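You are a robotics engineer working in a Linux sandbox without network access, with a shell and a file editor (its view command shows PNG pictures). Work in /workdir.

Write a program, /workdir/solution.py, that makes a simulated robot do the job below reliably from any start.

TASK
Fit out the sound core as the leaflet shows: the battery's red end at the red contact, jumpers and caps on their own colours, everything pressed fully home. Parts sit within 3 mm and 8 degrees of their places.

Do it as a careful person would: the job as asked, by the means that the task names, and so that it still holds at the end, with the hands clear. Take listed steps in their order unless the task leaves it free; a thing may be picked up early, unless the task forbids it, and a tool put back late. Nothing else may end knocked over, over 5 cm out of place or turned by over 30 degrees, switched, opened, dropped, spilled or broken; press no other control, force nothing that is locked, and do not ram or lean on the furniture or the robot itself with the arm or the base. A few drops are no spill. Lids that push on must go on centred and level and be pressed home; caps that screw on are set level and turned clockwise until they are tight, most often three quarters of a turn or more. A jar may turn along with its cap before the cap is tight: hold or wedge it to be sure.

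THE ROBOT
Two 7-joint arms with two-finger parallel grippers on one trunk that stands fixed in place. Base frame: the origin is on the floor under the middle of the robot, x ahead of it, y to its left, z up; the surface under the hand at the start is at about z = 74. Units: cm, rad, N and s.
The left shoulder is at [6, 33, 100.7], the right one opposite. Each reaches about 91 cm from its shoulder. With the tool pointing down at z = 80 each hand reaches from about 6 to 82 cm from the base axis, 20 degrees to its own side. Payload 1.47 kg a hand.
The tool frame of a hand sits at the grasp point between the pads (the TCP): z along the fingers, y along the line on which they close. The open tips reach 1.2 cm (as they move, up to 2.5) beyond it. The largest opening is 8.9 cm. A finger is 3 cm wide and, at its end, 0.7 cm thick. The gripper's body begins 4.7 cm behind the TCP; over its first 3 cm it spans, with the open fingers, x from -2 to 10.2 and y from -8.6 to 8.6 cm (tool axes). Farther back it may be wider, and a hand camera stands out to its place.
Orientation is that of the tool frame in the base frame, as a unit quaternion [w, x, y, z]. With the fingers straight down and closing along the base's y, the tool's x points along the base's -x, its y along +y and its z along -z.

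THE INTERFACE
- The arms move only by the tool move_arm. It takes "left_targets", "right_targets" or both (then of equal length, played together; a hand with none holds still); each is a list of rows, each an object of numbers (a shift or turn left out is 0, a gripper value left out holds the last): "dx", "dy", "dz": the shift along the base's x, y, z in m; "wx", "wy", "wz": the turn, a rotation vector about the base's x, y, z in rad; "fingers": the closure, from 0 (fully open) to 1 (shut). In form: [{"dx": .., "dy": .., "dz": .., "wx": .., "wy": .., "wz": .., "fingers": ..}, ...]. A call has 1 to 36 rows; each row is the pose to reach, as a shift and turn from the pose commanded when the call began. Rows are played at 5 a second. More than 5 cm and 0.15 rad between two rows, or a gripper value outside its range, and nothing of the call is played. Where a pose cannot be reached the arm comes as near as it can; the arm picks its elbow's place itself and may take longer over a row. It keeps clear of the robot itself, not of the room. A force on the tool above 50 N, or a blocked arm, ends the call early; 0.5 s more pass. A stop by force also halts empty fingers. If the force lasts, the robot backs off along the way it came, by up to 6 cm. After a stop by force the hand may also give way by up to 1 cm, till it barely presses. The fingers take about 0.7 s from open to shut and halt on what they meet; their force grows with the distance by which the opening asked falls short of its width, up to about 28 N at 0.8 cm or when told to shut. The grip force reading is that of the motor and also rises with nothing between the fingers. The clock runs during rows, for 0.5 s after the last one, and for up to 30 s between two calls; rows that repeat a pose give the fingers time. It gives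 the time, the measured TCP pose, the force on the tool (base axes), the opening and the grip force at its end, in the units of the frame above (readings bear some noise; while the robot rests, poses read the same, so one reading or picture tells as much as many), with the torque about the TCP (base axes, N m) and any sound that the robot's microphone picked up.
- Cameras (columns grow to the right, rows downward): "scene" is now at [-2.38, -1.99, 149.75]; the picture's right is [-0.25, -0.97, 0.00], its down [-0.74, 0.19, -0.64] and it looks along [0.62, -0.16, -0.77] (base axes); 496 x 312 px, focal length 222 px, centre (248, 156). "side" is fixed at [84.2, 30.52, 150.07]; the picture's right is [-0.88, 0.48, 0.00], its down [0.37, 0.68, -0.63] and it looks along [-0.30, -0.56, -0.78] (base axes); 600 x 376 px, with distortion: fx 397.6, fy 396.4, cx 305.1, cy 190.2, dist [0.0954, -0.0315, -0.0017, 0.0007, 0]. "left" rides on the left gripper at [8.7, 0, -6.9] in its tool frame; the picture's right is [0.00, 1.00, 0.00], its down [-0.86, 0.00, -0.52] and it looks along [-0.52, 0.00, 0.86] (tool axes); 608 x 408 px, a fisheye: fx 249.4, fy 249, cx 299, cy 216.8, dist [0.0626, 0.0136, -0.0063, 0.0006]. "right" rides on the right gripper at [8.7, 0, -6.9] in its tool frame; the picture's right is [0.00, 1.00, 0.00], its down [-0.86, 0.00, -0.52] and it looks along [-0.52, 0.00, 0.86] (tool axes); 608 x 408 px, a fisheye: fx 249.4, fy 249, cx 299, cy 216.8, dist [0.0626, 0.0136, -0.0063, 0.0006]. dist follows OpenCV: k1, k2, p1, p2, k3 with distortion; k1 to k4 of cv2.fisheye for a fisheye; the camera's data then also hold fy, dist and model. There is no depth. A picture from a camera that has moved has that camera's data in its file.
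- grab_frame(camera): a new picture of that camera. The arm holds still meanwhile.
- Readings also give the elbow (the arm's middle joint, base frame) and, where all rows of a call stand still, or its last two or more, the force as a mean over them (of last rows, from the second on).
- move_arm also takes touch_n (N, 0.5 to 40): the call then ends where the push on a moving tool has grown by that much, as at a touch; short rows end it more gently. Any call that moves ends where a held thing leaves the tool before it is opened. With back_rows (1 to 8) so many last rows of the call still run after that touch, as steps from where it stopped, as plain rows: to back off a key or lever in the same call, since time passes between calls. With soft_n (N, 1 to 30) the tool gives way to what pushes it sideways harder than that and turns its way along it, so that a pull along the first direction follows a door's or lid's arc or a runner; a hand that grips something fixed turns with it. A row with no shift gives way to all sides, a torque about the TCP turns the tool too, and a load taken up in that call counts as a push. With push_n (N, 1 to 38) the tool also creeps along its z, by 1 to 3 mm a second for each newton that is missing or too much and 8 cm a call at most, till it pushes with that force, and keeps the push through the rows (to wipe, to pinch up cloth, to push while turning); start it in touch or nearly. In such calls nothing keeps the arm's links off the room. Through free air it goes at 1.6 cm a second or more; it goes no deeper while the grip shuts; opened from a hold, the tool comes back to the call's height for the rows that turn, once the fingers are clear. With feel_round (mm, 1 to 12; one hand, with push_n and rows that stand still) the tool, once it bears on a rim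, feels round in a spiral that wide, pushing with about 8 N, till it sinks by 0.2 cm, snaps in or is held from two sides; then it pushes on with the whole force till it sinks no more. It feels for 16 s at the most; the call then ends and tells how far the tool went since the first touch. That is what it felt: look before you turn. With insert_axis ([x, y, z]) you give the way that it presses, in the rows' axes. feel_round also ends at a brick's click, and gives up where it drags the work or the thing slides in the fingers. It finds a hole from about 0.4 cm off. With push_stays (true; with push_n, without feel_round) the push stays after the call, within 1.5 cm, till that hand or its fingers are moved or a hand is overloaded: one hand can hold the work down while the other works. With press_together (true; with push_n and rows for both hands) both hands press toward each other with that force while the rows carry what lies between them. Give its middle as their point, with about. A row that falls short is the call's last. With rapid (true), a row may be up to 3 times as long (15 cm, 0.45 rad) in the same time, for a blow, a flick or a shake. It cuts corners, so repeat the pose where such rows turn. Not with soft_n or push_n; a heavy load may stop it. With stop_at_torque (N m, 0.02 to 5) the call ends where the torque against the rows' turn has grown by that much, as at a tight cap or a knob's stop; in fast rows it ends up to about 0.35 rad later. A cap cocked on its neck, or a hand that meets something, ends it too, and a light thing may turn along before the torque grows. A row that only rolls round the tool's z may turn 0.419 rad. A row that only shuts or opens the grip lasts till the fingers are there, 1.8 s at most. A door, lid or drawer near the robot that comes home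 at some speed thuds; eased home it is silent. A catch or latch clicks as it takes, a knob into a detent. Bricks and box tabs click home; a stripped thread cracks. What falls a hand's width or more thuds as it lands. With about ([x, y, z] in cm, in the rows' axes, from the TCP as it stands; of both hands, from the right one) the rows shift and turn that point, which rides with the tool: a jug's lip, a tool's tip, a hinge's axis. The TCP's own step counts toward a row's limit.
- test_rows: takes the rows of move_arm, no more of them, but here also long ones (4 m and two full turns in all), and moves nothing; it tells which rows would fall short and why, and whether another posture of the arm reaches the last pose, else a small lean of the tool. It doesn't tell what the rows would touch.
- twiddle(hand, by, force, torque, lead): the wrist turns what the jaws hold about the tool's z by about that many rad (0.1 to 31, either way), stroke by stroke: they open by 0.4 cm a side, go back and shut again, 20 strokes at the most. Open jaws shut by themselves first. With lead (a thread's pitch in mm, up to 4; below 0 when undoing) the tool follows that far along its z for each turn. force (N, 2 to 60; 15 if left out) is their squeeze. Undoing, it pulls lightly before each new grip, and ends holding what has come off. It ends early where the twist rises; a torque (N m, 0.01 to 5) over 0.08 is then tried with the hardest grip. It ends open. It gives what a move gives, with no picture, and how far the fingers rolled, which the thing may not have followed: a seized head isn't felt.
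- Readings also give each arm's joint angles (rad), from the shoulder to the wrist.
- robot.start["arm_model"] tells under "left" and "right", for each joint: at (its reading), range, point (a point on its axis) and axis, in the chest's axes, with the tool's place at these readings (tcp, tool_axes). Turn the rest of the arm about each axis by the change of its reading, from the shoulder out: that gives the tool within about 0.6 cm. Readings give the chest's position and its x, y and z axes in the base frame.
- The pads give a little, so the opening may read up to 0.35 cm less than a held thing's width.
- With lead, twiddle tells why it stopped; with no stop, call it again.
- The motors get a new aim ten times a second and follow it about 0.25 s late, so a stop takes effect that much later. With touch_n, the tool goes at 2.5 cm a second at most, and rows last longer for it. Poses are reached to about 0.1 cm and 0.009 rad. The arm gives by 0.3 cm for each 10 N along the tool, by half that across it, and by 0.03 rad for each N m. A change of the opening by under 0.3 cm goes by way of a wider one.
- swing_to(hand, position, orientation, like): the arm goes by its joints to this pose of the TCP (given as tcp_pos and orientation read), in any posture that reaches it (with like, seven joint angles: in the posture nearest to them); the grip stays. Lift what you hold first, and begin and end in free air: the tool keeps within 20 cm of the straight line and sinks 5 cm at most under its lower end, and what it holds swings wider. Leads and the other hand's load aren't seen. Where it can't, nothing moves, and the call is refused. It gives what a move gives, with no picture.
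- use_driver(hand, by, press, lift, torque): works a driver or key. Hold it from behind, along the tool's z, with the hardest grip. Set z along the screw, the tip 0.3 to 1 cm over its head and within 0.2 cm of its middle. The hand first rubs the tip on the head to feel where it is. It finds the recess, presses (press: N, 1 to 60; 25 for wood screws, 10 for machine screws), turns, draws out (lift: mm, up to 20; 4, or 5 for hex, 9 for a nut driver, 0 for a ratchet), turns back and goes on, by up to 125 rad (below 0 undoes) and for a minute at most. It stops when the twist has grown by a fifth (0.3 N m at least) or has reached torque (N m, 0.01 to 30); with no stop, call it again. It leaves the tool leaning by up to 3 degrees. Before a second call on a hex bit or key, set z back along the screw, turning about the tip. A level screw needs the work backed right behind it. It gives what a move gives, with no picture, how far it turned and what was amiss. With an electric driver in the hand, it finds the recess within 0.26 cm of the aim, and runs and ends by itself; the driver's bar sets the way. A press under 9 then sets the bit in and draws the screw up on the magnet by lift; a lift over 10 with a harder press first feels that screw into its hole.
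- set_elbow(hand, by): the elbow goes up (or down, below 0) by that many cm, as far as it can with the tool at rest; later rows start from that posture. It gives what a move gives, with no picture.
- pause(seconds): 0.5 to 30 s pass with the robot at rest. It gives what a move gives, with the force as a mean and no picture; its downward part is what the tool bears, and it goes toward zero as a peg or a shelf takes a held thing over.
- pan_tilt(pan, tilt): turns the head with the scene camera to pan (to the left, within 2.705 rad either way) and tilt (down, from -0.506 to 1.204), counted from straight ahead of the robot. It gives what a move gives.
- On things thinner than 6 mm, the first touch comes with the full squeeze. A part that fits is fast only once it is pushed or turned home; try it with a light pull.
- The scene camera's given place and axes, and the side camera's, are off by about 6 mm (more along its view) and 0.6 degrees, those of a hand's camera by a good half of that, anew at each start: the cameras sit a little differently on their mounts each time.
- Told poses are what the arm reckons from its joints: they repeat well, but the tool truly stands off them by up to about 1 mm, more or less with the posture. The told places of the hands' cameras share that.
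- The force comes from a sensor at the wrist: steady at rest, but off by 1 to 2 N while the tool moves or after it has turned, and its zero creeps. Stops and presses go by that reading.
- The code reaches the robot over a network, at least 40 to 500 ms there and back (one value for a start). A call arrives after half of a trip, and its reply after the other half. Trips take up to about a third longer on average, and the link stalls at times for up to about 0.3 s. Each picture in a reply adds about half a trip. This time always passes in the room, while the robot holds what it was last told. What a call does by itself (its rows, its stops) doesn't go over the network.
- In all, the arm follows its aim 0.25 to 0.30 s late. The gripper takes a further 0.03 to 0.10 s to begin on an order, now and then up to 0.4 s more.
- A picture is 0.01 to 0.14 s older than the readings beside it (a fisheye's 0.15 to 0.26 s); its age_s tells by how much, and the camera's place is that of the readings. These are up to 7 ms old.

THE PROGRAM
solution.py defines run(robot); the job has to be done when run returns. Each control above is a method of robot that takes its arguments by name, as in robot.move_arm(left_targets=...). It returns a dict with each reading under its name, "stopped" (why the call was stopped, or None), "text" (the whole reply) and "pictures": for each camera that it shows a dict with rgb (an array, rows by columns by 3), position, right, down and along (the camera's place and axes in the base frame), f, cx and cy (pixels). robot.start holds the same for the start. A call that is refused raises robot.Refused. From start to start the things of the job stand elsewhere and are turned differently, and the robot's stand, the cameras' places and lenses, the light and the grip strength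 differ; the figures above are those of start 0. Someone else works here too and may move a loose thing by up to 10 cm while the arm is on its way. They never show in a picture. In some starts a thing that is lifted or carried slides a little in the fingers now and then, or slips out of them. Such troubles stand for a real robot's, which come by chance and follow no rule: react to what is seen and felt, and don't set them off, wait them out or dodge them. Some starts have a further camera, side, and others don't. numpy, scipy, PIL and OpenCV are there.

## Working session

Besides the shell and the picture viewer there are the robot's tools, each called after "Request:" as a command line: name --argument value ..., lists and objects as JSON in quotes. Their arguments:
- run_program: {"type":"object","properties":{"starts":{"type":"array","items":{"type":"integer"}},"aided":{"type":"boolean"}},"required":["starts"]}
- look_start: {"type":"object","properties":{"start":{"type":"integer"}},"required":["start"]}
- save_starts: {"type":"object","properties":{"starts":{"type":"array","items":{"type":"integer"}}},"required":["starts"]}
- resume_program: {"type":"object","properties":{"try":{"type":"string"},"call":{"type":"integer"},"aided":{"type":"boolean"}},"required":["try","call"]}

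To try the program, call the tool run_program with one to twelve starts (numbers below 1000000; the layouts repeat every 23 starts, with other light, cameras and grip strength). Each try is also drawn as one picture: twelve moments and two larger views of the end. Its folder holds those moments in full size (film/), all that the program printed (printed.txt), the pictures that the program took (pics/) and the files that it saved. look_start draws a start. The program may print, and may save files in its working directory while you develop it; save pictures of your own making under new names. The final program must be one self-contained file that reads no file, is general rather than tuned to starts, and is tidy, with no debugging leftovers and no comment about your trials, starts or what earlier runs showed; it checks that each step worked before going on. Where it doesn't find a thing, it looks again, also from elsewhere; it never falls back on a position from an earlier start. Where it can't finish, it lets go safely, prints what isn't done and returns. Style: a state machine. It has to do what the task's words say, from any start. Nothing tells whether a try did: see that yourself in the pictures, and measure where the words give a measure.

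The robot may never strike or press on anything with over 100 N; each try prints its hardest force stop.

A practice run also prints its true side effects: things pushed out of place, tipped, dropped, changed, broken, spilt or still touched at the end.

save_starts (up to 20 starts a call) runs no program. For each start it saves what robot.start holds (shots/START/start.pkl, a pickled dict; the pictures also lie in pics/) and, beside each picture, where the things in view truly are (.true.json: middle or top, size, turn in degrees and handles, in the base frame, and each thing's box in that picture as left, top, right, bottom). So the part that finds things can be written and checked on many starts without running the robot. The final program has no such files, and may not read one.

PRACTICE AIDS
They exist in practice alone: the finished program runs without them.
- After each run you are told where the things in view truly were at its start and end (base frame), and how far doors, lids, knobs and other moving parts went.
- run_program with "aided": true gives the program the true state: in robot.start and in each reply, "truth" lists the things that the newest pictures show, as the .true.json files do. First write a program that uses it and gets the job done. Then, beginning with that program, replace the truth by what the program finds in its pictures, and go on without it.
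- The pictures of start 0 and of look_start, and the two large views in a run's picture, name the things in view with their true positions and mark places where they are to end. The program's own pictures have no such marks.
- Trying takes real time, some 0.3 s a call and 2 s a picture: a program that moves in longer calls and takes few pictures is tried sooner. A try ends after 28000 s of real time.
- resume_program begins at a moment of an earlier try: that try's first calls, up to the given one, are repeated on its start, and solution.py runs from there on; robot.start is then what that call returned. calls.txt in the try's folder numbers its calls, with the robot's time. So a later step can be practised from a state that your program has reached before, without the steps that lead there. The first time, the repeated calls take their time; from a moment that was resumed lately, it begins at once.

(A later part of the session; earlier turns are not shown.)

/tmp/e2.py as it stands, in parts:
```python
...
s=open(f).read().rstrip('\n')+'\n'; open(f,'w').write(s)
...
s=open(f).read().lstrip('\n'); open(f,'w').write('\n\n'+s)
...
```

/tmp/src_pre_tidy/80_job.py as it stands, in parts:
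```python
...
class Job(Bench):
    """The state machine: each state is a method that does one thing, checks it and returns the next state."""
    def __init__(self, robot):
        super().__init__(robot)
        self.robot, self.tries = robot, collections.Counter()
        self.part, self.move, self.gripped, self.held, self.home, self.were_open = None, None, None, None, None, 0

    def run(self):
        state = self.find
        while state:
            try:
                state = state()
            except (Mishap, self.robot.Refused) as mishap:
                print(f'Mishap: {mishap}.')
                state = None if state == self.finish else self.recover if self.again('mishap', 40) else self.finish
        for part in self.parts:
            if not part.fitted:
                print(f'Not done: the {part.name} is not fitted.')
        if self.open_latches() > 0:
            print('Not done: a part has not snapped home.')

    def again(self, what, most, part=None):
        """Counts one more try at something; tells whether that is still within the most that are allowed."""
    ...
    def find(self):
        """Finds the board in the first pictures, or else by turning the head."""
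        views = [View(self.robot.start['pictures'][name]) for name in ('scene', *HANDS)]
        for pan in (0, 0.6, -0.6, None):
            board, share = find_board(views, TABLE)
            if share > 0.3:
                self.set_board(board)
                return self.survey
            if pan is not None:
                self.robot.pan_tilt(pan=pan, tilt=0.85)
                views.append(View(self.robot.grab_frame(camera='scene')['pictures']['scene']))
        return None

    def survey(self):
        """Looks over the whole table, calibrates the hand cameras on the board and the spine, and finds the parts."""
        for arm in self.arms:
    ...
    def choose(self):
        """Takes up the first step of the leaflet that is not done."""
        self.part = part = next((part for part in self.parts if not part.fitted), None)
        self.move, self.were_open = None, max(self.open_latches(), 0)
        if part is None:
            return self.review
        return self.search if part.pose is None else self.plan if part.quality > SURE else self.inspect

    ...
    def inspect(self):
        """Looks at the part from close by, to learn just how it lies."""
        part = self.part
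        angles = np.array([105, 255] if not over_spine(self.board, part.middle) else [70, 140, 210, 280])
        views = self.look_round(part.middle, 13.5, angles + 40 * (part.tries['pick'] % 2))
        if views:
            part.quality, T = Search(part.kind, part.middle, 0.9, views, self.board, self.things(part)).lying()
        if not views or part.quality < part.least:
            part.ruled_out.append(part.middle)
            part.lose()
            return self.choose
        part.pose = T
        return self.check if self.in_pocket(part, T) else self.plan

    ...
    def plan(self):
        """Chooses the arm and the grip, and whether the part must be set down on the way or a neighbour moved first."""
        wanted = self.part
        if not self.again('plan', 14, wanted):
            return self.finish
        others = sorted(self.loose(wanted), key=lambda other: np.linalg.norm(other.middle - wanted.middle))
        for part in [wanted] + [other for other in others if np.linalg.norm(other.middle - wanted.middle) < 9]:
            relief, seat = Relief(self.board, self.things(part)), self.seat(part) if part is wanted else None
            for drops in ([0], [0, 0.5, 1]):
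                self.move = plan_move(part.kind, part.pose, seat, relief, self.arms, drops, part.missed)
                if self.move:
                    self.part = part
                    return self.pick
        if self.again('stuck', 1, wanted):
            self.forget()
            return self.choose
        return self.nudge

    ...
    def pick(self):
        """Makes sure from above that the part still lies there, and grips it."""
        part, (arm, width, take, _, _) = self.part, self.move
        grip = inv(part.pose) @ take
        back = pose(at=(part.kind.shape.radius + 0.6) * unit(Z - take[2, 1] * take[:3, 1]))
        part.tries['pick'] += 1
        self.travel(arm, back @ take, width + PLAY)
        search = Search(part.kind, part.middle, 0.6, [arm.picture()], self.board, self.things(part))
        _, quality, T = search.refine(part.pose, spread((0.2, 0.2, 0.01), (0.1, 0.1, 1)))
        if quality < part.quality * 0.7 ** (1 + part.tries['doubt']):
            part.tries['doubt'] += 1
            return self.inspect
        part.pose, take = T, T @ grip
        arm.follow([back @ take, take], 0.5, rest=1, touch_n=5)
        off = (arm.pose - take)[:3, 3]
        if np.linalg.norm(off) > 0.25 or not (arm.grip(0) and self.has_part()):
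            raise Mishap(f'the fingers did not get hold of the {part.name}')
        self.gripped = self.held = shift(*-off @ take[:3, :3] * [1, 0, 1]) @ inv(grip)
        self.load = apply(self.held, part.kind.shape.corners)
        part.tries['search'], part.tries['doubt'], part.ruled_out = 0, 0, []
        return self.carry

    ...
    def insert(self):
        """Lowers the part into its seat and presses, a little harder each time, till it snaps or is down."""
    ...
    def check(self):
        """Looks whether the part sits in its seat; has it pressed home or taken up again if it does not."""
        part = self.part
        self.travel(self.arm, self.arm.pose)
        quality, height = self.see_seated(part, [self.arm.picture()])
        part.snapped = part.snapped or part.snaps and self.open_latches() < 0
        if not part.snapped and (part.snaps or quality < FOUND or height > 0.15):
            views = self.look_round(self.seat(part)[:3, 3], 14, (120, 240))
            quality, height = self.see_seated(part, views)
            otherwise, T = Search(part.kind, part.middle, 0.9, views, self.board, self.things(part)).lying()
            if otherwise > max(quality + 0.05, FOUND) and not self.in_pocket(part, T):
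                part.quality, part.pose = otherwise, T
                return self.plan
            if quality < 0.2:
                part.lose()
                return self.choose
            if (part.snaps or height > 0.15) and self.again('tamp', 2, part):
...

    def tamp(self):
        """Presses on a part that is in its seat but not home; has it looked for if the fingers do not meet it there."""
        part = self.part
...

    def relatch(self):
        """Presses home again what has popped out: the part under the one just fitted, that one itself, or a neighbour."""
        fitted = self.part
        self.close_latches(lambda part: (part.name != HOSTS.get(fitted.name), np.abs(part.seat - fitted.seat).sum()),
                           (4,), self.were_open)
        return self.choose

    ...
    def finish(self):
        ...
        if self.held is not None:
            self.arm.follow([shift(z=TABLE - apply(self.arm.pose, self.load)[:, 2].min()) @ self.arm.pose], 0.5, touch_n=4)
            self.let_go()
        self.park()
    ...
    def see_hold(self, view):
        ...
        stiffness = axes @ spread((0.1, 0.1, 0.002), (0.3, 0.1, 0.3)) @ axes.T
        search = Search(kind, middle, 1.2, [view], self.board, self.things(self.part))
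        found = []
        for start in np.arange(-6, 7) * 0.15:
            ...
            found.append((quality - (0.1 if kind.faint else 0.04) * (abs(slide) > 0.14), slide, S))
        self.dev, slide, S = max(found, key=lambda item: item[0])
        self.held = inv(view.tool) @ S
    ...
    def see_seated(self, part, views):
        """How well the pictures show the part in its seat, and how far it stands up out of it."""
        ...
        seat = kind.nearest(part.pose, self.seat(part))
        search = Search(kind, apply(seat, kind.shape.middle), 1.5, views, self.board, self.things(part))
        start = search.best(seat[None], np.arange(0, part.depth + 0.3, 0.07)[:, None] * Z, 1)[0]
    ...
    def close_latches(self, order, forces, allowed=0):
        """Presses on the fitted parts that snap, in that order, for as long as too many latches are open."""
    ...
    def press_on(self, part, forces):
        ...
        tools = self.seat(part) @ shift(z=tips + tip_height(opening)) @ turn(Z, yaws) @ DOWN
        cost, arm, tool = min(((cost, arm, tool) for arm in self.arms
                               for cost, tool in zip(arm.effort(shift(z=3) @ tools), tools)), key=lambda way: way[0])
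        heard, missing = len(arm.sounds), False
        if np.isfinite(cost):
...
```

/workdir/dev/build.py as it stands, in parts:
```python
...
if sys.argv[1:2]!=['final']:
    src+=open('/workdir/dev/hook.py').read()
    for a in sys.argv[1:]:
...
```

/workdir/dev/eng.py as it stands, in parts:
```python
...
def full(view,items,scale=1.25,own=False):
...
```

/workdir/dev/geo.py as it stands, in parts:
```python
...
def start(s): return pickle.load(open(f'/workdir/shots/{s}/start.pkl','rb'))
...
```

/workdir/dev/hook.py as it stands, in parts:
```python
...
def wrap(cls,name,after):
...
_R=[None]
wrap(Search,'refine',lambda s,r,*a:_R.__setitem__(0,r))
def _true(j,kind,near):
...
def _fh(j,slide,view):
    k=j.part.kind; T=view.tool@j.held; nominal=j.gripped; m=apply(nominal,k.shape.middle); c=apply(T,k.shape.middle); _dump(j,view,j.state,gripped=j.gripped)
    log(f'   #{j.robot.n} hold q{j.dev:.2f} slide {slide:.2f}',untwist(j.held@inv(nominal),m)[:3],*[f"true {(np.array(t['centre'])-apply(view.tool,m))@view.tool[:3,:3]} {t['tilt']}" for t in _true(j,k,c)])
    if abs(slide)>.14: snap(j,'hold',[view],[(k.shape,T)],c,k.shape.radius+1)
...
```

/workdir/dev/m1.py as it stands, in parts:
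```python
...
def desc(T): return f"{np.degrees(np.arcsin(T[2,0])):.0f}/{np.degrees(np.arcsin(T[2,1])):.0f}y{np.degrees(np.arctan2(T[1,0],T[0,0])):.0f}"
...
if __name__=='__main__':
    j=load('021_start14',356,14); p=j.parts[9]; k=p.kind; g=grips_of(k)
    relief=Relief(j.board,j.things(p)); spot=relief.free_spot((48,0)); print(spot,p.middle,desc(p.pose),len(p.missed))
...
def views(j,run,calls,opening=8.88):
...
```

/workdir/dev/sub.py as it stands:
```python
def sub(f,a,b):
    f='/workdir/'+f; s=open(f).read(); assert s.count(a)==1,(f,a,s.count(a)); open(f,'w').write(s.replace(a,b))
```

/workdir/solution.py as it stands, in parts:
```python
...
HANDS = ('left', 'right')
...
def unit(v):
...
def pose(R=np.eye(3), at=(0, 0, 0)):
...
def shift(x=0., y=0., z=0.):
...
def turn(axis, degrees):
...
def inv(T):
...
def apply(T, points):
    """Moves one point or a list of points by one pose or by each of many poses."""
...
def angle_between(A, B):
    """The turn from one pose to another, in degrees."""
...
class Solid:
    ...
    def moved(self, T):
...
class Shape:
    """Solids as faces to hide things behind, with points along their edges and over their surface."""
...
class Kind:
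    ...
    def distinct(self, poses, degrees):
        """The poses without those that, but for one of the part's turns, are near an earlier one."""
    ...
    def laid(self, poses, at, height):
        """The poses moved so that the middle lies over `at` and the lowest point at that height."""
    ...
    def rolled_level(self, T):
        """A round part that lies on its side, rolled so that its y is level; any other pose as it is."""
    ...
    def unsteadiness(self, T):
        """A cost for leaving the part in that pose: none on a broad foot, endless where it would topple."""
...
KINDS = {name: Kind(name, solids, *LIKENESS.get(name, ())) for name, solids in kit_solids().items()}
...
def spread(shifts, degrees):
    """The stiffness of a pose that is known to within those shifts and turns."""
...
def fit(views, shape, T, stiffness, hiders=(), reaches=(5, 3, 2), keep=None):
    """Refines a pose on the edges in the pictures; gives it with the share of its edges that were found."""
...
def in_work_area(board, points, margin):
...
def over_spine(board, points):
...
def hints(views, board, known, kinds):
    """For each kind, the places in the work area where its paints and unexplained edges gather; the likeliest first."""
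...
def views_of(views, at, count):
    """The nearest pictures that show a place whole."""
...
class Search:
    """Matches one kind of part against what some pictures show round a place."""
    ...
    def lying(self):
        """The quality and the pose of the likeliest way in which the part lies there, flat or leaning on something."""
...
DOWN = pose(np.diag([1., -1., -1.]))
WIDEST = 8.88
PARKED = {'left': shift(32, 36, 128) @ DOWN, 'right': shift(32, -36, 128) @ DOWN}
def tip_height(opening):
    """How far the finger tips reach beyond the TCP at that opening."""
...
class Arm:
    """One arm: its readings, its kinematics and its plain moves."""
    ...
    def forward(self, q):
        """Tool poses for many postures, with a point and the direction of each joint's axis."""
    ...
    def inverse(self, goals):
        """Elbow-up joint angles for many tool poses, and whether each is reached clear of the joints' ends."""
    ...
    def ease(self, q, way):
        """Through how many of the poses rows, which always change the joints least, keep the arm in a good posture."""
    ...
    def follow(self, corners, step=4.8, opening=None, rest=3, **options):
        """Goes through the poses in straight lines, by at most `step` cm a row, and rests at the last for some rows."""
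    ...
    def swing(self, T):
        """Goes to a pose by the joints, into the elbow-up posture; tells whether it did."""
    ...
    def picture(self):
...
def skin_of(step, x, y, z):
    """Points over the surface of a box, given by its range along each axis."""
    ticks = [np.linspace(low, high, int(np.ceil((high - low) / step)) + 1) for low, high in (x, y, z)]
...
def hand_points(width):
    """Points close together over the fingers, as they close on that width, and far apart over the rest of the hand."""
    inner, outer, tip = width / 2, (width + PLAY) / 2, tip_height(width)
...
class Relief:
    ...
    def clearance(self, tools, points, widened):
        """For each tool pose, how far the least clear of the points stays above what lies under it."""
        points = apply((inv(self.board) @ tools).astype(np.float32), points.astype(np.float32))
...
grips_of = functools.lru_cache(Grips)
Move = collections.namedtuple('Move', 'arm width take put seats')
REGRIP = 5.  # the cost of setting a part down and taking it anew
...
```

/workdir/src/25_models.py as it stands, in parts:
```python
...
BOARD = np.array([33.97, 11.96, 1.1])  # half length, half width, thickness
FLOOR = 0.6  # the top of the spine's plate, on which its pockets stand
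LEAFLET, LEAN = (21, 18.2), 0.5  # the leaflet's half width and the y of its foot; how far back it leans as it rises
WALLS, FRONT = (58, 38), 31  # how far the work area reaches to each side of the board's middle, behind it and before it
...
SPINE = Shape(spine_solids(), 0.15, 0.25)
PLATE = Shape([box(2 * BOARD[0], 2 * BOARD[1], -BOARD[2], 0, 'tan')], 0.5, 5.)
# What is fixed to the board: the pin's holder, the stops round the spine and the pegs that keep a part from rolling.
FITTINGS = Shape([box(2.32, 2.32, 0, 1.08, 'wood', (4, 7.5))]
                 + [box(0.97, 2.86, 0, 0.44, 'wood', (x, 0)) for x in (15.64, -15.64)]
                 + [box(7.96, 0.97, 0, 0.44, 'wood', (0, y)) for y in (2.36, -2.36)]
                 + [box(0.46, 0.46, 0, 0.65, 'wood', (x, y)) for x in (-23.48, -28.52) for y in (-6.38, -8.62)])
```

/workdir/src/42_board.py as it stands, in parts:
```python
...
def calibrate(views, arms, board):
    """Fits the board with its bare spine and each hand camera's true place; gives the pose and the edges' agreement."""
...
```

```bash
cd /workdir; python - <<'EOF'
import sys; sys.path.insert(0,'/workdir/dev')
from sub import sub
sub('src/25_models.py',"# What is fixed to the board: the pin's holder, the stops round the spine and the pegs that keep a part from rolling.","# What is fixed to the board: a block, the stops round the spine, and four pegs.")
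EOF
cat > src/60_plan.py <<'EOF'


# ---------------------------------------------------------------- room for the hand

PLAY = 0.6  # how much wider than a part the fingers open
HANDY = (48, 0)  # a place on the table that both hands reach with ease


def skin_of(step, x, y, z):
    """Points over the surface of a box, given by its range along each axis."""
    ticks = [np.linspace(low, high, int(np.ceil((high - low) / step)) + 1) for low, high in (x, y, z)]
    points = np.array(list(itertools.product(*ticks)))
    return points[((points == points.min(0)) | (points == points.max(0))).any(1)]


@functools.lru_cache
def hand_points(width):
    """Points close together over the fingers, as they close on that width, and far apart over the rest of the hand."""
    inner, outer, tip = width / 2, (width + PLAY) / 2, tip_height(width)
    finger = np.r_[skin_of(0.3, (-1.5, 1.5), (inner, outer + 0.8), (tip - 3.8, tip)),
                   skin_of(0.3, (-0.8, 0.8), (outer + 1.15, outer + 1.15), (tip - 0.7, tip - 0.4)),
                   skin_of(0.3, (-0.8, 0.8), (outer + 1.4, outer + 1.4), (tip - 3.8, tip - 0.9))]
    finger = finger[(finger[:, 1] > outer + 0.7) | (np.abs(finger[:, 0]) > 1.4) | (finger[:, 2] > tip - 0.1)]
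    knuckles = 6.3 + 0.3 * width
    boxes = (((-1.2, 1.2), (-outer - 3.5, outer + 3.5), (-4, -2)), ((-1.2, 1.2), (-knuckles, knuckles), (-8, -4)),
             ((-3.8, 3.8), (-5.4, 5.4), (-17, -4.5)), ((4, 11.2), (-1.8, 1.8), (-10, -5.9)),
             ((-6, -4), (-4, 4), (-12, -7.6)), ((-6.5, 6.5), (-6.5, 6.5), (-30, -17)))
    return np.r_[finger, finger * [1, -1, 1]], np.concatenate([skin_of(1.8, *sides) for sides in boxes])


class Relief:
    """The height of everything on and round the table, in three maps: each thing widened a little, more and much."""
    CELL, LOW, HIGH = 0.1, np.array([-66, -40]), np.array([66, 46])

    def __init__(self, board, things):
        self.board = board
        ticks = [np.arange(low, high, self.CELL) for low, high in zip(self.LOW, self.HIGH)]
        x, y = np.meshgrid(*ticks, indexing='ij', sparse=True)
        heights = np.where((np.abs(x) < BOARD[0]) & (np.abs(y) < BOARD[1]), 0, -BOARD[2]).astype(np.float32)
        heights += (np.abs(x) < LEAFLET[0] + 1) * np.clip((y - LEAFLET[1] + 0.3) / LEAN, 0, 29)
        heights[(x > WALLS[0]) | (y > WALLS[1])] = 60
        self.size = heights.shape
        for shape, T in things:
            points = apply(inv(board) @ T, shape.cloud)
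            np.maximum.at(heights.ravel(), self.cells(points), points[:, 2])
        self.maps = [cv2.dilate(heights, cv2.getStructuringElement(cv2.MORPH_ELLIPSE, (n, n))) for n in (3, 7)]
        self.maps.append(cv2.dilate(heights, np.ones((23, 23))))

    def cells(self, points):
        i, j = (np.clip((points[..., k] - self.LOW[k]) / self.CELL, 0, self.size[k] - 1).astype(np.int32)
                for k in (0, 1))
        return i * self.size[1] + j

    def clearance(self, tools, points, widened):
        """For each tool pose, how far the least clear of the points stays above what lies under it."""
        points = apply((inv(self.board) @ tools).astype(np.float32), points.astype(np.float32))
        return (points[..., 2] - self.maps[widened].take(self.cells(points))).min(-1, initial=np.inf)

    def crowding(self, tools, width, strictness):
        """A cost for tool poses that differ only in place: it grows as the hand nears things; endless at a touch."""
        fingers, body = hand_points(width)
        first = apply(inv(self.board) @ tools[0], body)
        body = body[first[:, 2] < self.maps[2].take(self.cells(first)) + 9]
        fingers = fingers[apply(tools[tools[:, 2, 3].argmin()], fingers)[:, 2] < self.board[2, 3] + 4.8]
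        tight, roomy, wide = (self.clearance(tools, *case) for case in ((fingers, 0), (fingers, 1), (body, 2)))
        cost = 4 * np.maximum(0.35 - tight, 0) + (0.8 + 0.8 * strictness) * (roomy < 0.1) + np.maximum(1.2 - wide, 0)
        return np.where((tight > 0.08) & (wide > 0.4), cost, np.inf)

    def free_spot(self):
        """A level place in easy reach, well away from everything else."""
        coarse, cell = self.maps[2][::5, ::5], 5 * self.CELL
        uneven = cv2.morphologyEx(coarse, cv2.MORPH_GRADIENT, np.ones((3, 3))) + np.maximum(coarse, 0) > 0.01
        room = cv2.distanceTransform(np.uint8(~uneven), cv2.DIST_L2, 3) * cell
        spots = apply(self.board, np.dstack([np.moveaxis(np.indices(coarse.shape), 0, -1) * cell + self.LOW, coarse]))
        cost = np.linalg.norm(spots[..., :2] - HANDY, axis=-1) + 5 * np.maximum(4 - room, 0)
        cost[~in_work_area(self.board, spots, 6)] = np.inf
        return spots[np.unravel_index(cost.argmin(), cost.shape)]


# ---------------------------------------------------------------- grips

class Grips:
    """The ways to hold one kind of part: tool poses in its frame, by direction and by offset, with their costs."""
    OFFSETS = np.array(list(itertools.product(np.arange(-1.6, 1.7, 0.2), [0], np.arange(-1.4, 2, 0.15))))

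    def __init__(self, kind):
        shape, poses, costs, self.widths = kind.shape, [], [], []
        points = np.r_[shape.corners, shape.edge, shape.skin]
        for closer in [Y, Z] if kind.rolls and kind.axis is Z else [Y, X]:
            width, plane = round(np.ptp(shape.corners @ closer), 2), closer * (shape.middle @ closer)
            face = min((points[side * (points - plane) @ closer > width / 2 - 0.03] for side in (1, -1)), key=len)
            face = face - np.outer(face @ closer, closer) + plane
            centre = (face.min(0) + face.max(0)) / 2
            sides = [1] if (kind.turns[:, :3, :3] @ closer @ closer < -0.99).any() else [1, -1]
            angles = [0] if kind.rolls and closer is kind.axis else range(0, 360, 15)
            for side, angle in itertools.product(sides, angles):
                z = turn(closer, angle)[:3, :3] @ -(X if closer is Z else Z)
                R = np.array([np.cross(side * closer, z), side * closer, z]).T
                cost = self.looseness(face, (face - centre) @ R)
                for roll in range(0, 360 // len(kind.turns), 15) if kind.rolls else [0]:
                    poses.append(turn(Z, roll) @ pose(R, centre + (self.OFFSETS - tip_height(width) * Z) @ R.T))
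                    costs.append(cost)
                    self.widths.append(width)
        self.kind, self.poses, self.costs = kind, np.array(poses), np.array(costs)

    def looseness(self, face, local):
        """A cost for each offset: less the deeper, broader and more centred the pads lie on the face's points."""
        local = local - self.OFFSETS[:, None]
        inside = np.minimum(1.42 - np.abs(local[..., 0]), -local[..., 2] - 0.05)
        bite, share = inside.max(1), (inside > 0.1) / np.maximum((inside > 0.1).sum(1, keepdims=True), 1)
        held = share @ face
        breadth = np.sqrt(np.maximum(share @ (face ** 2).sum(1) - (held ** 2).sum(1), 0))
        cost = 0.8 / np.clip(bite, 0.1, 1.2) + 0.4 / (breadth + 0.1) + 0.6 * np.linalg.norm(held[:, :2], axis=1)
        return np.where(bite > 0.26, cost + 0.1 * np.abs(self.OFFSETS[:, 0]), np.inf)

    def options(self, T, relief, arms, strictness, missed=()):
        """For a part at that pose: the cost of each grip for each arm, and a function that gives its tool pose."""
        parts = self.kind.rolled_level(T) @ self.kind.turns
        costs = np.full((len(arms),) + self.costs.shape, np.inf)
        turns = np.zeros(costs.shape, int)
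        tools = parts[:, None] @ self.poses[np.arange(len(self.poses)), self.costs.argmin(1)]
        level = np.abs(tools[..., 2, 1]) < (0.14 if self.kind.rolls else 0.7)
        index = np.argwhere(level & (tools[..., 2, 2] < -0.38) & (tools[..., 2, 0] > -0.7))
        if len(index):
            tools = tools[tuple(index.T)]
            tilt = np.arccos(-tools[:, 2, 2].clip(-1, 1))
            effort = np.array([np.maximum(arm.effort(tools), arm.effort(shift(z=6.5) @ tools)) for arm in arms])
            effort += strictness * ((tilt / 0.52) ** 2 + np.maximum(-tools[:, 2, 0], 0))
            effort += 2 * sum(angle_between(tools, tool) < 40 for tool in missed)
            for (j, a), extra in zip(index, effort.T):
                usable = np.flatnonzero(np.isfinite(self.costs[a]))
                if np.isfinite(extra).any():
                    crowding = relief.crowding(parts[j] @ self.poses[a, usable], self.widths[a], strictness)
                    cost = extra[:, None] + crowding
                    turns[:, a, usable] = np.where(cost < costs[:, a, usable], j, turns[:, a, usable])
                    costs[:, a, usable] = np.minimum(cost, costs[:, a, usable])
        return costs, lambda arm, a, b: parts[turns[arm, a, b]] @ self.poses[a, b]


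grips_of = functools.lru_cache(Grips)
Move = collections.namedtuple('Move', 'arm width take put seats')
REGRIP = 5.  # the cost of setting a part down and taking it anew


def plan_move(kind, T, seat, relief, arms, drops, missed=()):
    """The next move on the cheapest way from that pose to the seat or, with no seat, to a free spot; or None.

    On the way the part may be let go at a free spot, from one of the heights in `drops`, and gripped anew there.
    """
    grips = grips_of(kind)
    take, taken = grips.options(T, relief, arms, 0.5, missed)
    take = take + grips.costs
    if not np.isfinite(take).any():
        return None
    ends = [grips.options(seat, relief, arms, 3.)] if seat is not None else []
    onward = [0.] * len(ends)
    if not ends or (take + ends[0][0]).min() > take.min() + 2 * REGRIP:
        spot = relief.free_spot()
        rests = kind.distinct(kind.rests[np.isfinite([kind.unsteadiness(rest) for rest in kind.rests])], 25)
        stages = kind.laid(rests, spot, spot[2] - 0.1)
        puts = [grips.options(shift(z=drop) @ stage, relief, arms, 0.5, missed) for drop in drops for stage in stages]
        trouble = np.array([[REGRIP + kind.unsteadiness(stage) + 10 * drop ** 2 for stage in stages] for drop in drops])
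        values = trouble.ravel() + (np.inf if ends else 0)
        for _ in range(3 * len(ends)):
            ahead = functools.reduce(np.minimum, (costs + value for (costs, _), value in zip(puts, values)), ends[0][0])
            values = (trouble + [(costs + grips.costs + ahead).min() for costs, _ in puts[:len(stages)]]).ravel()
        ends, onward = ends + puts, onward + list(values)
    totals = [(take + costs).min() + value for (costs, _), value in zip(ends, onward)]
    best = int(np.argmin(totals))
    if not np.isfinite(totals[best]):
        return None
    costs, put = ends[best]
    choice = np.unravel_index((take + costs).argmin(), take.shape)
    return Move(arms[choice[0]], grips.widths[choice[1]], taken(*choice), put(*choice), seat is not None and best == 0)


def plan_sweep(shape, T, relief, arms):
    """An arm and two tool poses between which the shut fingers push a part a little way off; or None."""
    (fingers, body), middle, heights = hand_points(0), apply(T, shape.middle), apply(T, shape.corners)[:, 2]
    steps = np.arange(-shape.radius - 0.6, 2 * shape.radius + 1.5, 0.4)
    inward, sweeps = unit(relief.free_spot() - middle), []
    for heading, aside, tilt in itertools.product(range(0, 360, 30), range(0, 360, 90), (0, 20, 40)):
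        way, tool = turn(Z, heading)[:3, 0], turn(Z, heading + aside) @ turn(Y, -tilt) @ DOWN
        tips = apply(tool, fingers)
        above = tips[:, 2] - tips[:, 2].min()
        tip = tips[above < 0.1].mean(0)
        front = tip + way * ((tips[above < np.ptp(heights) + 0.3] - tip) @ way).max()
        tools = pose(at=np.r_[middle[:2], heights.min()] + steps[:, None] * way - front) @ tool
        lift = max(0.2 - relief.clearance(tools, fingers, 1).min(), 0.4 - relief.clearance(tools, body, 2).min(), 0)
        if lift < 0.7 * np.ptp(heights):
            ends = shift(z=lift) @ tools[[0, np.searchsorted(steps, 0.8)]]
            for arm in arms:
                sweeps.append((arm.effort(np.r_[ends, shift(z=6.5) @ ends]).max() + 2 * lift - way @ inward, arm, *ends))
    cost, *sweep = min(sweeps, key=lambda item: item[0], default=[np.inf])
    return sweep if np.isfinite(cost) else None
EOF
rm src/65_steps.py
cat > src/70_bench.py <<'EOF'


# ---------------------------------------------------------------- the bench

# The leaflet's steps: the part, its place along the spine, its height over the spine's floor, and how deep it goes in.
STEPS = (('speaker', -13.77, 0, 0.9), ('battery', -9.18, 0, 1.7), ('clip', -11.08, 0, 1.4), ('clip', -7.28, 0, 1.4),
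         ('sound card', -2.59, 0, 0.5), ('switch block', 4.6, 0, 0.6), ('red jumper', -3.99, 1.25, 0.6),
         ('white jumper', -1.19, 1.25, 0.6), ('cutoff pin', 1.21, 0.27, 0.9), ('orange cap', 3.5, 1.55, 0.77),
         ('blue cap', 5.7, 1.55, 0.77), ('crystal', 8.6, 0, 0.7), ('light module', 11.9, 0, 0.9),
         ('lens', 14.14, 0, 0.9), ('cage', 8.6, 0, 0.7))
PLAIN = ('speaker', 'crystal', 'light module', 'lens')  # these only slide in; all the others snap
HOSTS = {'red jumper': 'sound card', 'white jumper': 'sound card', 'orange cap': 'switch block',
         'blue cap': 'switch block'}
# Parts that are easy to tell are looked for first, so that they are not taken for the others.
SEARCHES = (('battery', 'sound card', 'switch block', 'light module', 'cage', 'lens', 'crystal', 'clip'),
            ('speaker', 'red jumper', 'orange cap', 'blue cap'), ('white jumper', 'cutoff pin'))
TABLE = 74.
CRUISE = 5.3  # nothing stands higher than this over the board
FOUND, SURE = 0.3, 0.47  # the quality of a match that is worth a closer look, and of one that needs none
# Places to look from, along and across the board: over where parts are laid out, and over where they may roll.
INNER_STOPS = ((7, -14), (21, -14), (34, -13), (34, 6), (21, 7), (7, 7))
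OUTER_STOPS = ((30, 19), (47, 12), (48, -6), (46, -23), (28, -26), (9, -26))


class Mishap(Exception):
    """A step did not go as it should."""


class Part:
    """One part: its seat on the spine, where it is now if that is known, and what has been tried with it."""

    def __init__(self, name, x, height, depth):
        self.name, self.kind, self.snaps = name, KINDS[name], name not in PLAIN
        self.seat, self.depth, self.fitted, self.snapped = shift(x, 0, FLOOR + height), depth, False, False
        self.pose, self.quality, self.last_seen = None, 0, None
        self.tries, self.missed, self.ruled_out = collections.Counter(), [], []

    @property
    def middle(self):
        return apply(self.pose, self.kind.shape.middle)

    @property
    def least(self):
        """The quality that a match must have; less is asked the longer the part has been looked for."""
        return FOUND - 0.012 * self.tries['search']

    def lose(self):
        if self.pose is not None:
            self.last_seen, self.pose = self.middle, None


class Bench:
    """What is known of the things on the table, and the ways to move over them and to look at them."""

    def __init__(self, robot):
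        self.arms, self.parts = [Arm(robot, hand) for hand in HANDS], [Part(*step) for step in STEPS]
        self.arm = None  # the arm that is at work; the other one is parked
        self.board, self.spine, self.assembly, self.room = None, None, SPINE, None
        self.views, self.load = [], np.empty((0, 3))

    def set_board(self, board):
        self.board, self.spine, self.room = board, board, Relief(board, [])
        for arm in self.arms:
            arm.wall = board @ shift(WALLS[0])

    def loose(self, but=None):
        return [part for part in self.parts if part.pose is not None and not part.fitted and part is not but]

    def things(self, but=None):
        """The shape and the pose of everything that is known to stand on the table."""
        loose = [(part.kind.shape, part.pose) for part in self.loose(but)]
        return [(self.assembly, self.spine), (FITTINGS, self.board)] + loose

    def forget(self):
        """Drops all that is known of the loose parts, so that they are looked for anew."""
        for part in self.parts:
            if not part.fitted:
                part.lose()
                part.ruled_out = []

    def seat(self, part):
        return self.spine @ part.seat

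    def open_latches(self):
        """How many of the fitted parts that snap have not been heard to, or have popped out again."""
        sounds = collections.Counter(sound for arm in self.arms for sound in arm.sounds)
        return sum(part.snaps for part in self.parts if part.fitted) - sounds['snap'] + sounds['pop']

    def mark_fitted(self, part, fitted):
        part.fitted = fitted
        solids = [solid.moved(other.seat) for other in self.parts if other.fitted for solid in other.kind.shape.solids]
        self.assembly = Shape(SPINE.solids + solids, 0.15, 0.25)

    # Moving over the table

    def raised(self, tools, openings, margin=0):
        """The tool poses, lifted till the hand and its load are above all parts, and drawn back from the leaflet."""
        hands = [hand_points(round(2 * float(opening)) / 2) for opening in openings]
        points = np.concatenate([self.load] + [np.r_[fingers[::7], body] for fingers, body in hands])
        lift = self.board[2, 3] + CRUISE + margin - apply(tools, points)[..., 2].min(-1)
        tools = pose(at=lift.clip(0)[:, None] * Z) @ tools
        back = LEAN * (1 - self.room.clearance(tools, points, 2)).clip(0, 24)
        return pose(at=-back[:, None] * self.board[:3, 1]) @ tools

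    def travel(self, arm, goal, opening=None):
        """Takes a hand up, across, and to the goal or as near above it as is safe; the other hand is parked first."""
        if self.arm not in (None, arm):
            self.park()
        self.arm, openings = arm, [arm.opening, arm.opening if opening is None else opening]
        way = self.raised(arm.way(*self.raised(np.array([arm.pose, goal]), openings)), openings)
        went = way[0, 2, 3] < arm.pose[2, 3] + 0.3 or arm.follow(way[:1], 1.5, rest=0)
        easy, last = arm.ease(arm.joints, way), len(way) - 1
        if went and easy <= last:
            postures, reached = arm.inverse(self.raised(way, openings, 5))
            resumes = (k for k in range(easy, last) if reached[k] and k + arm.ease(postures[k], way[k:]) > last)
            onward = next(resumes, last)
            went, way = self.swing_over(way[:max(easy - 1, 1)], way[onward], openings), way[onward:]
        if not (went and arm.follow(way, 2.5 if len(self.load) else 4.8, opening)):
            raise Mishap(f'the {arm.hand} hand was stopped or fell short on its way')

    def swing_over(self, lead, goal, openings):
        """Goes along the lead and then by the joints, high above everything, over a stretch that rows take badly."""
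        arm, ends = self.arm, self.raised(np.array([lead[-1], goal]), openings, 5)
        arc = arm.forward(np.linspace(*arm.inverse(ends)[0], 13))[0]
        ends[:, :2, 3] += max((self.raised(arc, openings) - arc)[:, :2, 3], key=np.linalg.norm)
        if not arm.follow([*lead, ends[0]], rest=0):
            return False
        return arm.swing(ends[1]) or arm.follow(self.raised(arm.way(*ends), openings))

    def park(self):
        if self.arm:
            self.travel(self.arm, PARKED[self.arm.hand], WIDEST)
            self.arm = None

    # Looking

    def aim(self, arm, eye, target, yaws):
        """The cost and the tool pose of the best way to have an arm's camera at or over `eye`, facing the target."""
        turns = np.array([turn(Z, yaw) @ turn(Y, -tilt) @ DOWN for yaw in yaws for tilt in (40, 25, 10, 0, -10)])
        tools = self.raised(pose(turns[:, :3, :3], eye - turns[:, :3, :3] @ arm.camera[:3, 3]), [WIDEST])
        eyes, sights = apply(tools, arm.camera[:3, 3]), tools[:, :3, :3] @ unit(Z - 0.3 * X)
        aside = np.arccos(np.einsum('ni,ni->n', sights, unit(target - eyes)).clip(-1, 1))
        costs = arm.effort(tools) + (aside / 0.4) ** 2 + 0.4 * np.linalg.norm(eyes - eye, axis=1)
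        costs += angle_between(tools, arm.pose) / 150
        return costs.min() + 0.7 * (arm is not self.arm), tools[costs.argmin()]

    def look(self, eye, target, arms=None, yaws=range(-120, 121, 30)):
        """Takes a picture of the target from about that place, if an arm gets there."""
        ways = [(*self.aim(arm, eye, target, yaws), arm) for arm in arms or self.arms]
        cost, tool, arm = min(ways, key=lambda way: way[0])
        if np.isfinite(cost):
            with contextlib.suppress(Mishap):
                self.travel(arm, tool, WIDEST)
                self.views.append(arm.picture())

    def look_round(self, at, height, angles):
        """New pictures of a place from several sides."""
        self.views = []
        for angle in angles:
            self.look(np.r_[at[:2], self.board[2, 3] + height] + turn(Z, angle)[:3, 0] * height / 2, at)
        return self.views[:]

    def tour(self, stops, height):
        """New pictures from over those places, with each arm on its own side."""
        self.views = []
        for arm, side in zip(self.arms, (-1, 1)):
            for x, y in stops:
                eye, target = apply(self.board, [(side * x, y, height), (side * x, 0.8 * y - 1, 0)])
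                self.look(eye, target, [arm], range(-90, 91, 30))
        return self.views[:]

    def locate(self, views, close=()):
        """Looks in the pictures for each part whose place is not known; the close ones only help to fit it."""
        for names in SEARCHES if views else ():
            parts = [part for name in names for part in self.parts if part.name == name and part.pose is None]
            hinted = hints(views, self.board, self.things(), {part.kind for part in parts}) if parts else {}
            for part in parts:
                part.quality, reach = part.least, 0.7 + 0.25 * part.kind.shape.radius
                for at in self.places(part, hinted[part.kind]):
                    chosen = views_of([*views, *close], at, 4)
                    if chosen and part.quality < SURE:
                        quality, T = self.matcher(part, at, reach, chosen).lying()
                        if quality > part.quality:
                            part.quality, part.pose = quality, T

    def matcher(self, part, at, reach, views):
        return Search(part.kind, at, reach, views, self.board, self.things(part))

    def places(self, part, hinted):
        """Where a part may lie: at its hints or where it was last seen, and on the spine only once it is missed."""
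        places = list(hinted)
        if part.last_seen is not None:
            along = (0, -2, 2, -4, 4) if over_spine(self.board, part.last_seen) else (0,)
            places += [part.last_seen + step * self.spine[:3, 0] for step in along]
        taken = [other.middle for other in self.loose()] + part.ruled_out
        return [at for at in places if all(np.linalg.norm((at - other)[:2]) > 1.2 for other in taken)
                and (part.tries['search'] or not over_spine(self.board, at))]

    def see_spine(self, view, near, hiders):
        """Finds in a picture where the spine lies now, for it has some play between its stops."""
        found = [fit([view], self.assembly, T, spread((0.2, 0.2, 0.05), (0.1, 0.1, 0.5)), hiders,
                     keep=lambda points: np.linalg.norm(points - near, axis=1) < 9)
                 for T in [self.spine, *self.board @ turn(Z, [-0.7, 0, 0.7])]]
        self.spine, agreement = max(found, key=lambda item: item[1])
        return agreement
EOF
cat > /tmp/e3.py <<'EOF'
import sys; sys.path.insert(0,'/workdir/dev')
from sub import sub
f='src/80_job.py'
sub(f,'''        self.robot, self.tries = robot, collections.Counter()
        self.part, self.move, self.gripped, self.held, self.home, self.were_open = None, None, None, None, None, 0
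''','''        self.robot, self.tries = robot, collections.Counter()
        self.part, self.move = None, None  # the part in hand or next, and the move that is planned for it
        self.gripped, self.held = None, None  # its pose in the tool's frame: as it was gripped, and as last seen
        self.home = None  # the tool pose at which it is in its seat
        self.were_open = 0  # how many latches were open before this step
''')
sub(f,'''                state = None if state == self.finish else self.recover if self.again('mishap', 40) else self.finish
''','''                if state == self.finish:
                    break
                state = self.recover if self.again('mishap', 40) else self.finish
        self.report()

    def report(self):
''')
sub(f,'''        return None

    def survey(self):
        """Looks over the whole table, calibrates the hand cameras on the board and the spine, and finds the parts."""''','''        print('The board is nowhere to be seen.')
        return None

    def survey(self):
        """Looks over the whole table, calibrates the hand cameras on the board and the spine, and finds the parts."""''')
sub(f,"Search(part.kind, part.middle, 0.9, views, self.board, self.things(part)).lying()\n        if not views","self.matcher(part, part.middle, 0.9, views).lying()\n        if not views")
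sub(f,'''        """Chooses the arm and the grip, and whether the part must be set down on the way or a neighbour moved first."""''','''        """Chooses the arm and the grip, and whether the part is set down on the way or a neighbour is moved first."""''')
sub(f,"search = Search(part.kind, part.middle, 0.6, [arm.picture()], self.board, self.things(part))","search = self.matcher(part, part.middle, 0.6, [arm.picture()])")
sub(f,'''        quality, height = self.see_seated(part, [self.arm.picture()])
''','''        views = [self.arm.picture()]
        quality, height = self.see_seated(part, views)
''')
sub(f,"views = self.look_round(self.seat(part)[:3, 3], 14, (120, 240))","views = self.look_round(self.seat(part)[:3, 3], 14, (120, 240)) or views")
sub(f,"otherwise, T = Search(part.kind, part.middle, 0.9, views, self.board, self.things(part)).lying()","otherwise, T = self.matcher(part, part.middle, 0.9, views).lying()")
sub(f,'''        """Presses on a part that is in its seat but not home; has it looked for if the fingers do not meet it there."""''','''        """Presses on a part that is in its seat but not home; has it looked for if the fingers do not meet it."""''')
sub(f,'''        """Presses home again what has popped out: the part under the one just fitted, that one itself, or a neighbour."""
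        fitted = self.part
        self.close_latches(lambda part: (part.name != HOSTS.get(fitted.name), np.abs(part.seat - fitted.seat).sum()),
                           (4,), self.were_open)
''','''        """Presses home again what has popped out: the part under the one just fitted, that one, or a neighbour."""
        last = self.part
        self.close_latches(lambda part: (part.name != HOSTS.get(last.name), np.abs(part.seat - last.seat).sum()),
                           (4,), self.were_open)
''')
sub(f,'''        if part is None:
            return self.survey
        if self.move:''','''        if part is None:
            return self.review if self.parts[0].fitted else self.survey
        if self.move:''')
sub(f,'''            self.arm.follow([shift(z=TABLE - apply(self.arm.pose, self.load)[:, 2].min()) @ self.arm.pose], 0.5, touch_n=4)
''','''            height = apply(self.arm.pose, self.load)[:, 2].min() - TABLE
            self.arm.follow([shift(z=-height) @ self.arm.pose], 0.5, touch_n=4)
''')
sub(f,"search = Search(kind, middle, 1.2, [view], self.board, self.things(self.part))\n        found = []","search, found = self.matcher(self.part, middle, 1.2, [view]), []")
sub(f,"self.dev, slide, S = max(","_, slide, S = max(")
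sub(f,"search = Search(kind, apply(seat, kind.shape.middle), 1.5, views, self.board, self.things(part))","search = self.matcher(part, apply(seat, kind.shape.middle), 1.5, views)")
sub(f,'''        cost, arm, tool = min(((cost, arm, tool) for arm in self.arms
                               for cost, tool in zip(arm.effort(shift(z=3) @ tools), tools)), key=lambda way: way[0])
''','''        ways = [(cost, arm, tool) for arm in self.arms for cost, tool in zip(arm.effort(shift(z=3) @ tools), tools)]
        cost, arm, tool = min(ways, key=lambda way: way[0])
''')
sub('dev/hook.py',"hold q{j.dev:.2f} slide","hold q{_H[0]:.2f} slide")
sub('dev/hook.py',"wrap(Search,'refine',lambda s,r,*a:_R.__setitem__(0,r))","_H=[0]\ndef _rf(s,r,*a): _R[0]=r; s.bq=max(getattr(s,'bq',0),r[1]); _H[0]=s.bq\nwrap(Search,'refine',_rf)")
EOF
python /tmp/e3.py; python dev/build.py final; awk 'length>120 {print FNR": "length": "$0}' solution.py; wc -l solution.py; cat dev/eng.py | head -20
```

```text
1247: 121:                 sweeps.append((arm.effort(np.r_[ends, shift(z=6.5) @ ends]).max() + 2 * lift - way @ inward, arm, *ends))
1851 solution.py
import sys,glob,json,pickle,time,os
sys.path.insert(0,'/workdir/dev')
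import geo
from geo import save
for f in sorted(glob.glob('/workdir/src/*.py')): exec(compile(open(f).read(),f,'exec'))
np.set_printoptions(precision=3,suppress=True,linewidth=170)
def truth(s):
    seen={}
    for f in sorted(glob.glob(f'/workdir/shots/{s}/pics/*.true.json')):
        for t in json.load(open(f))['things']: seen[(t['name'],tuple(t['centre']))]=t
    return list(seen.values())
def overlay(view,items,centre,half,n=256,hiders=(),gamma=.8):
    c=view.project(np.asarray(centre,float)); k=half*249/np.linalg.norm(centre-view.eye); s=n/(2*k)
    A=np.array([[s,0,n/2-s*c[0]],[0,s,n/2-s*c[1]]])
    im=cv2.warpAffine(view.rgb,A,(n,n),flags=cv2.INTER_CUBIC); im=(255*(np.clip(im,0,255)/255)**gamma).astype(np.uint8)
    for shape,T in items:
        e=Edges(view,shape,T,2,hiders); a=e.agreement()
        for p,g in zip(e.pixels@A[:,:2].T+A[:,2],a):
            cv2.circle(im,(int(p[0]*16),int(p[1]*16)),10,(0,255,0) if g>.4 else (255,0,255),-1,cv2.LINE_AA,4)
    return im
```

```bash
cd /workdir; python - <<'EOF'
import sys; sys.path.insert(0,'/workdir/dev')
from sub import sub
sub('src/60_plan.py','''            for arm in arms:
                sweeps.append((arm.effort(np.r_[ends, shift(z=6.5) @ ends]).max() + 2 * lift - way @ inward, arm, *ends))
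''','''            cost, visited = 2 * lift - way @ inward, np.r_[ends, shift(z=6.5) @ ends]
            sweeps += [(cost + arm.effort(visited).max(), arm, *ends) for arm in arms]
''')
EOF
cd dev; sed -i "s#glob.glob('/workdir/src/\*.py')#glob.glob(os.environ.get('SRC','/workdir/src')+'/*.py')#" eng.py; cat > reg.py <<'EOF'
from m1 import *
run,s='021_start14',14
j=Job(NS(start=geo.start(s),Refused=ValueError)); j.find(); print(j.board[:3,3])
V=views(j,run,range(0,46)); print(len(V))
b,a=calibrate(V,j.arms,j.board); j.set_board(b); print(b[:3].ravel().round(4),round(a,4),j.arms[0].camera[:3,3])
j.locate(V[:12],V[12:])
for p in j.parts: print(p.name,round(p.quality,4),None if p.pose is None else (p.middle,desc(p.pose)))
for p in j.parts[:7]:
    j.part=p; j.plan(); m=j.move; print(p.name,m.arm.hand,m.take[:3,3],desc(m.take),m.put[:3,3],desc(m.put),m.seats); j.mark_fitted(p,True)
p=j.parts[11]; r=plan_sweep(p.kind.shape,p.pose,Relief(j.board,j.things(p)),j.arms); print(r[1][:3,3],r[2][:3,3])
print(j.aim(j.arms[0],np.array([60,10,90.]),np.array([62,10,75.]),range(-90,91,30)))
EOF
export OMP_NUM_THREADS=1 OPENBLAS_NUM_THREADS=1; (SRC=/tmp/src_pre_tidy python reg.py > /tmp/reg_a.txt 2>&1 &); python reg.py > /tmp/reg_b.txt 2>&1; sleep 8; diff /tmp/reg_a.txt /tmp/reg_b.txt && echo same; tail -22 /tmp/reg_b.txt | cut -c1-150
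```

```text
same
switch block 0.6207 (array([55.422, -0.616, 76.308]), '0/-0y-57')
red jumper 0.6017 (array([75.761,  8.717, 74.967]), '-0/-0y116')
white jumper 0.4537 (array([76.253,  2.817, 74.806]), '0/-90y-86')
cutoff pin 0.5118 (array([ 52.65 , -32.884,  76.106]), '-0/0y1')
orange cap 0.7052 (array([ 49.76 , -26.771,  75.706]), '0/-0y-1')
blue cap 0.6972 (array([ 65.049, -37.897,  75.678]), '-0/0y1')
crystal 0.5959 (array([ 71.076, -43.934,  76.384]), '-0/-0y63')
light module 0.664 (array([ 74.909, -18.589,  75.16 ]), '0/-0y68')
lens 0.6822 (array([ 54.706, -21.823,  76.339]), '-0/-0y52')
cage 0.5705 (array([ 75.586, -35.722,  75.889]), '0/-0y28')
speaker right [51.068 20.62  78.912] -0/0y71 [60.857  4.368 79.524] -0/-0y90 True
battery left [69.741 27.804 77.419] 30/0y-54 [60.841 -0.688 79.171] 30/0y-90 True
clip left [74.322 18.397 78.298] 15/0y36 [42.335 -2.521 78.233] 15/0y60 False
clip left [76.624 15.654 77.86 ] 15/0y33 [60.839 -1.765 79.587] 15/0y-90 True
sound card left [46.046  4.094 77.674] -12/-36y-67 [60.826 -6.181 79.344] -15/-0y90 True
switch block right [55.422 -0.611 78.619] -0/-0y123 [ 60.8   -14.802  79.168] -0/-0y90 True
red jumper left [75.299  9.656 77.676] 15/-0y-64 [60.829 -5.166 80.617] 15/0y-90 True
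[ 72.959 -47.196  77.735] [ 71.359 -44.425  77.735]
(np.float64(1.7244462940234748), array([[ 0.   , -1.   ,  0.   , 60.454],
       [-0.985, -0.   , -0.174, 17.299],
       [ 0.174,  0.   , -0.985, 81.788],
       [ 0.   ,  0.   ,  0.   ,  1.   ]]))
```

```bash
cd /workdir; python dev/build.py; cp -r src /tmp/src_v28
```

```text
(no output)
```

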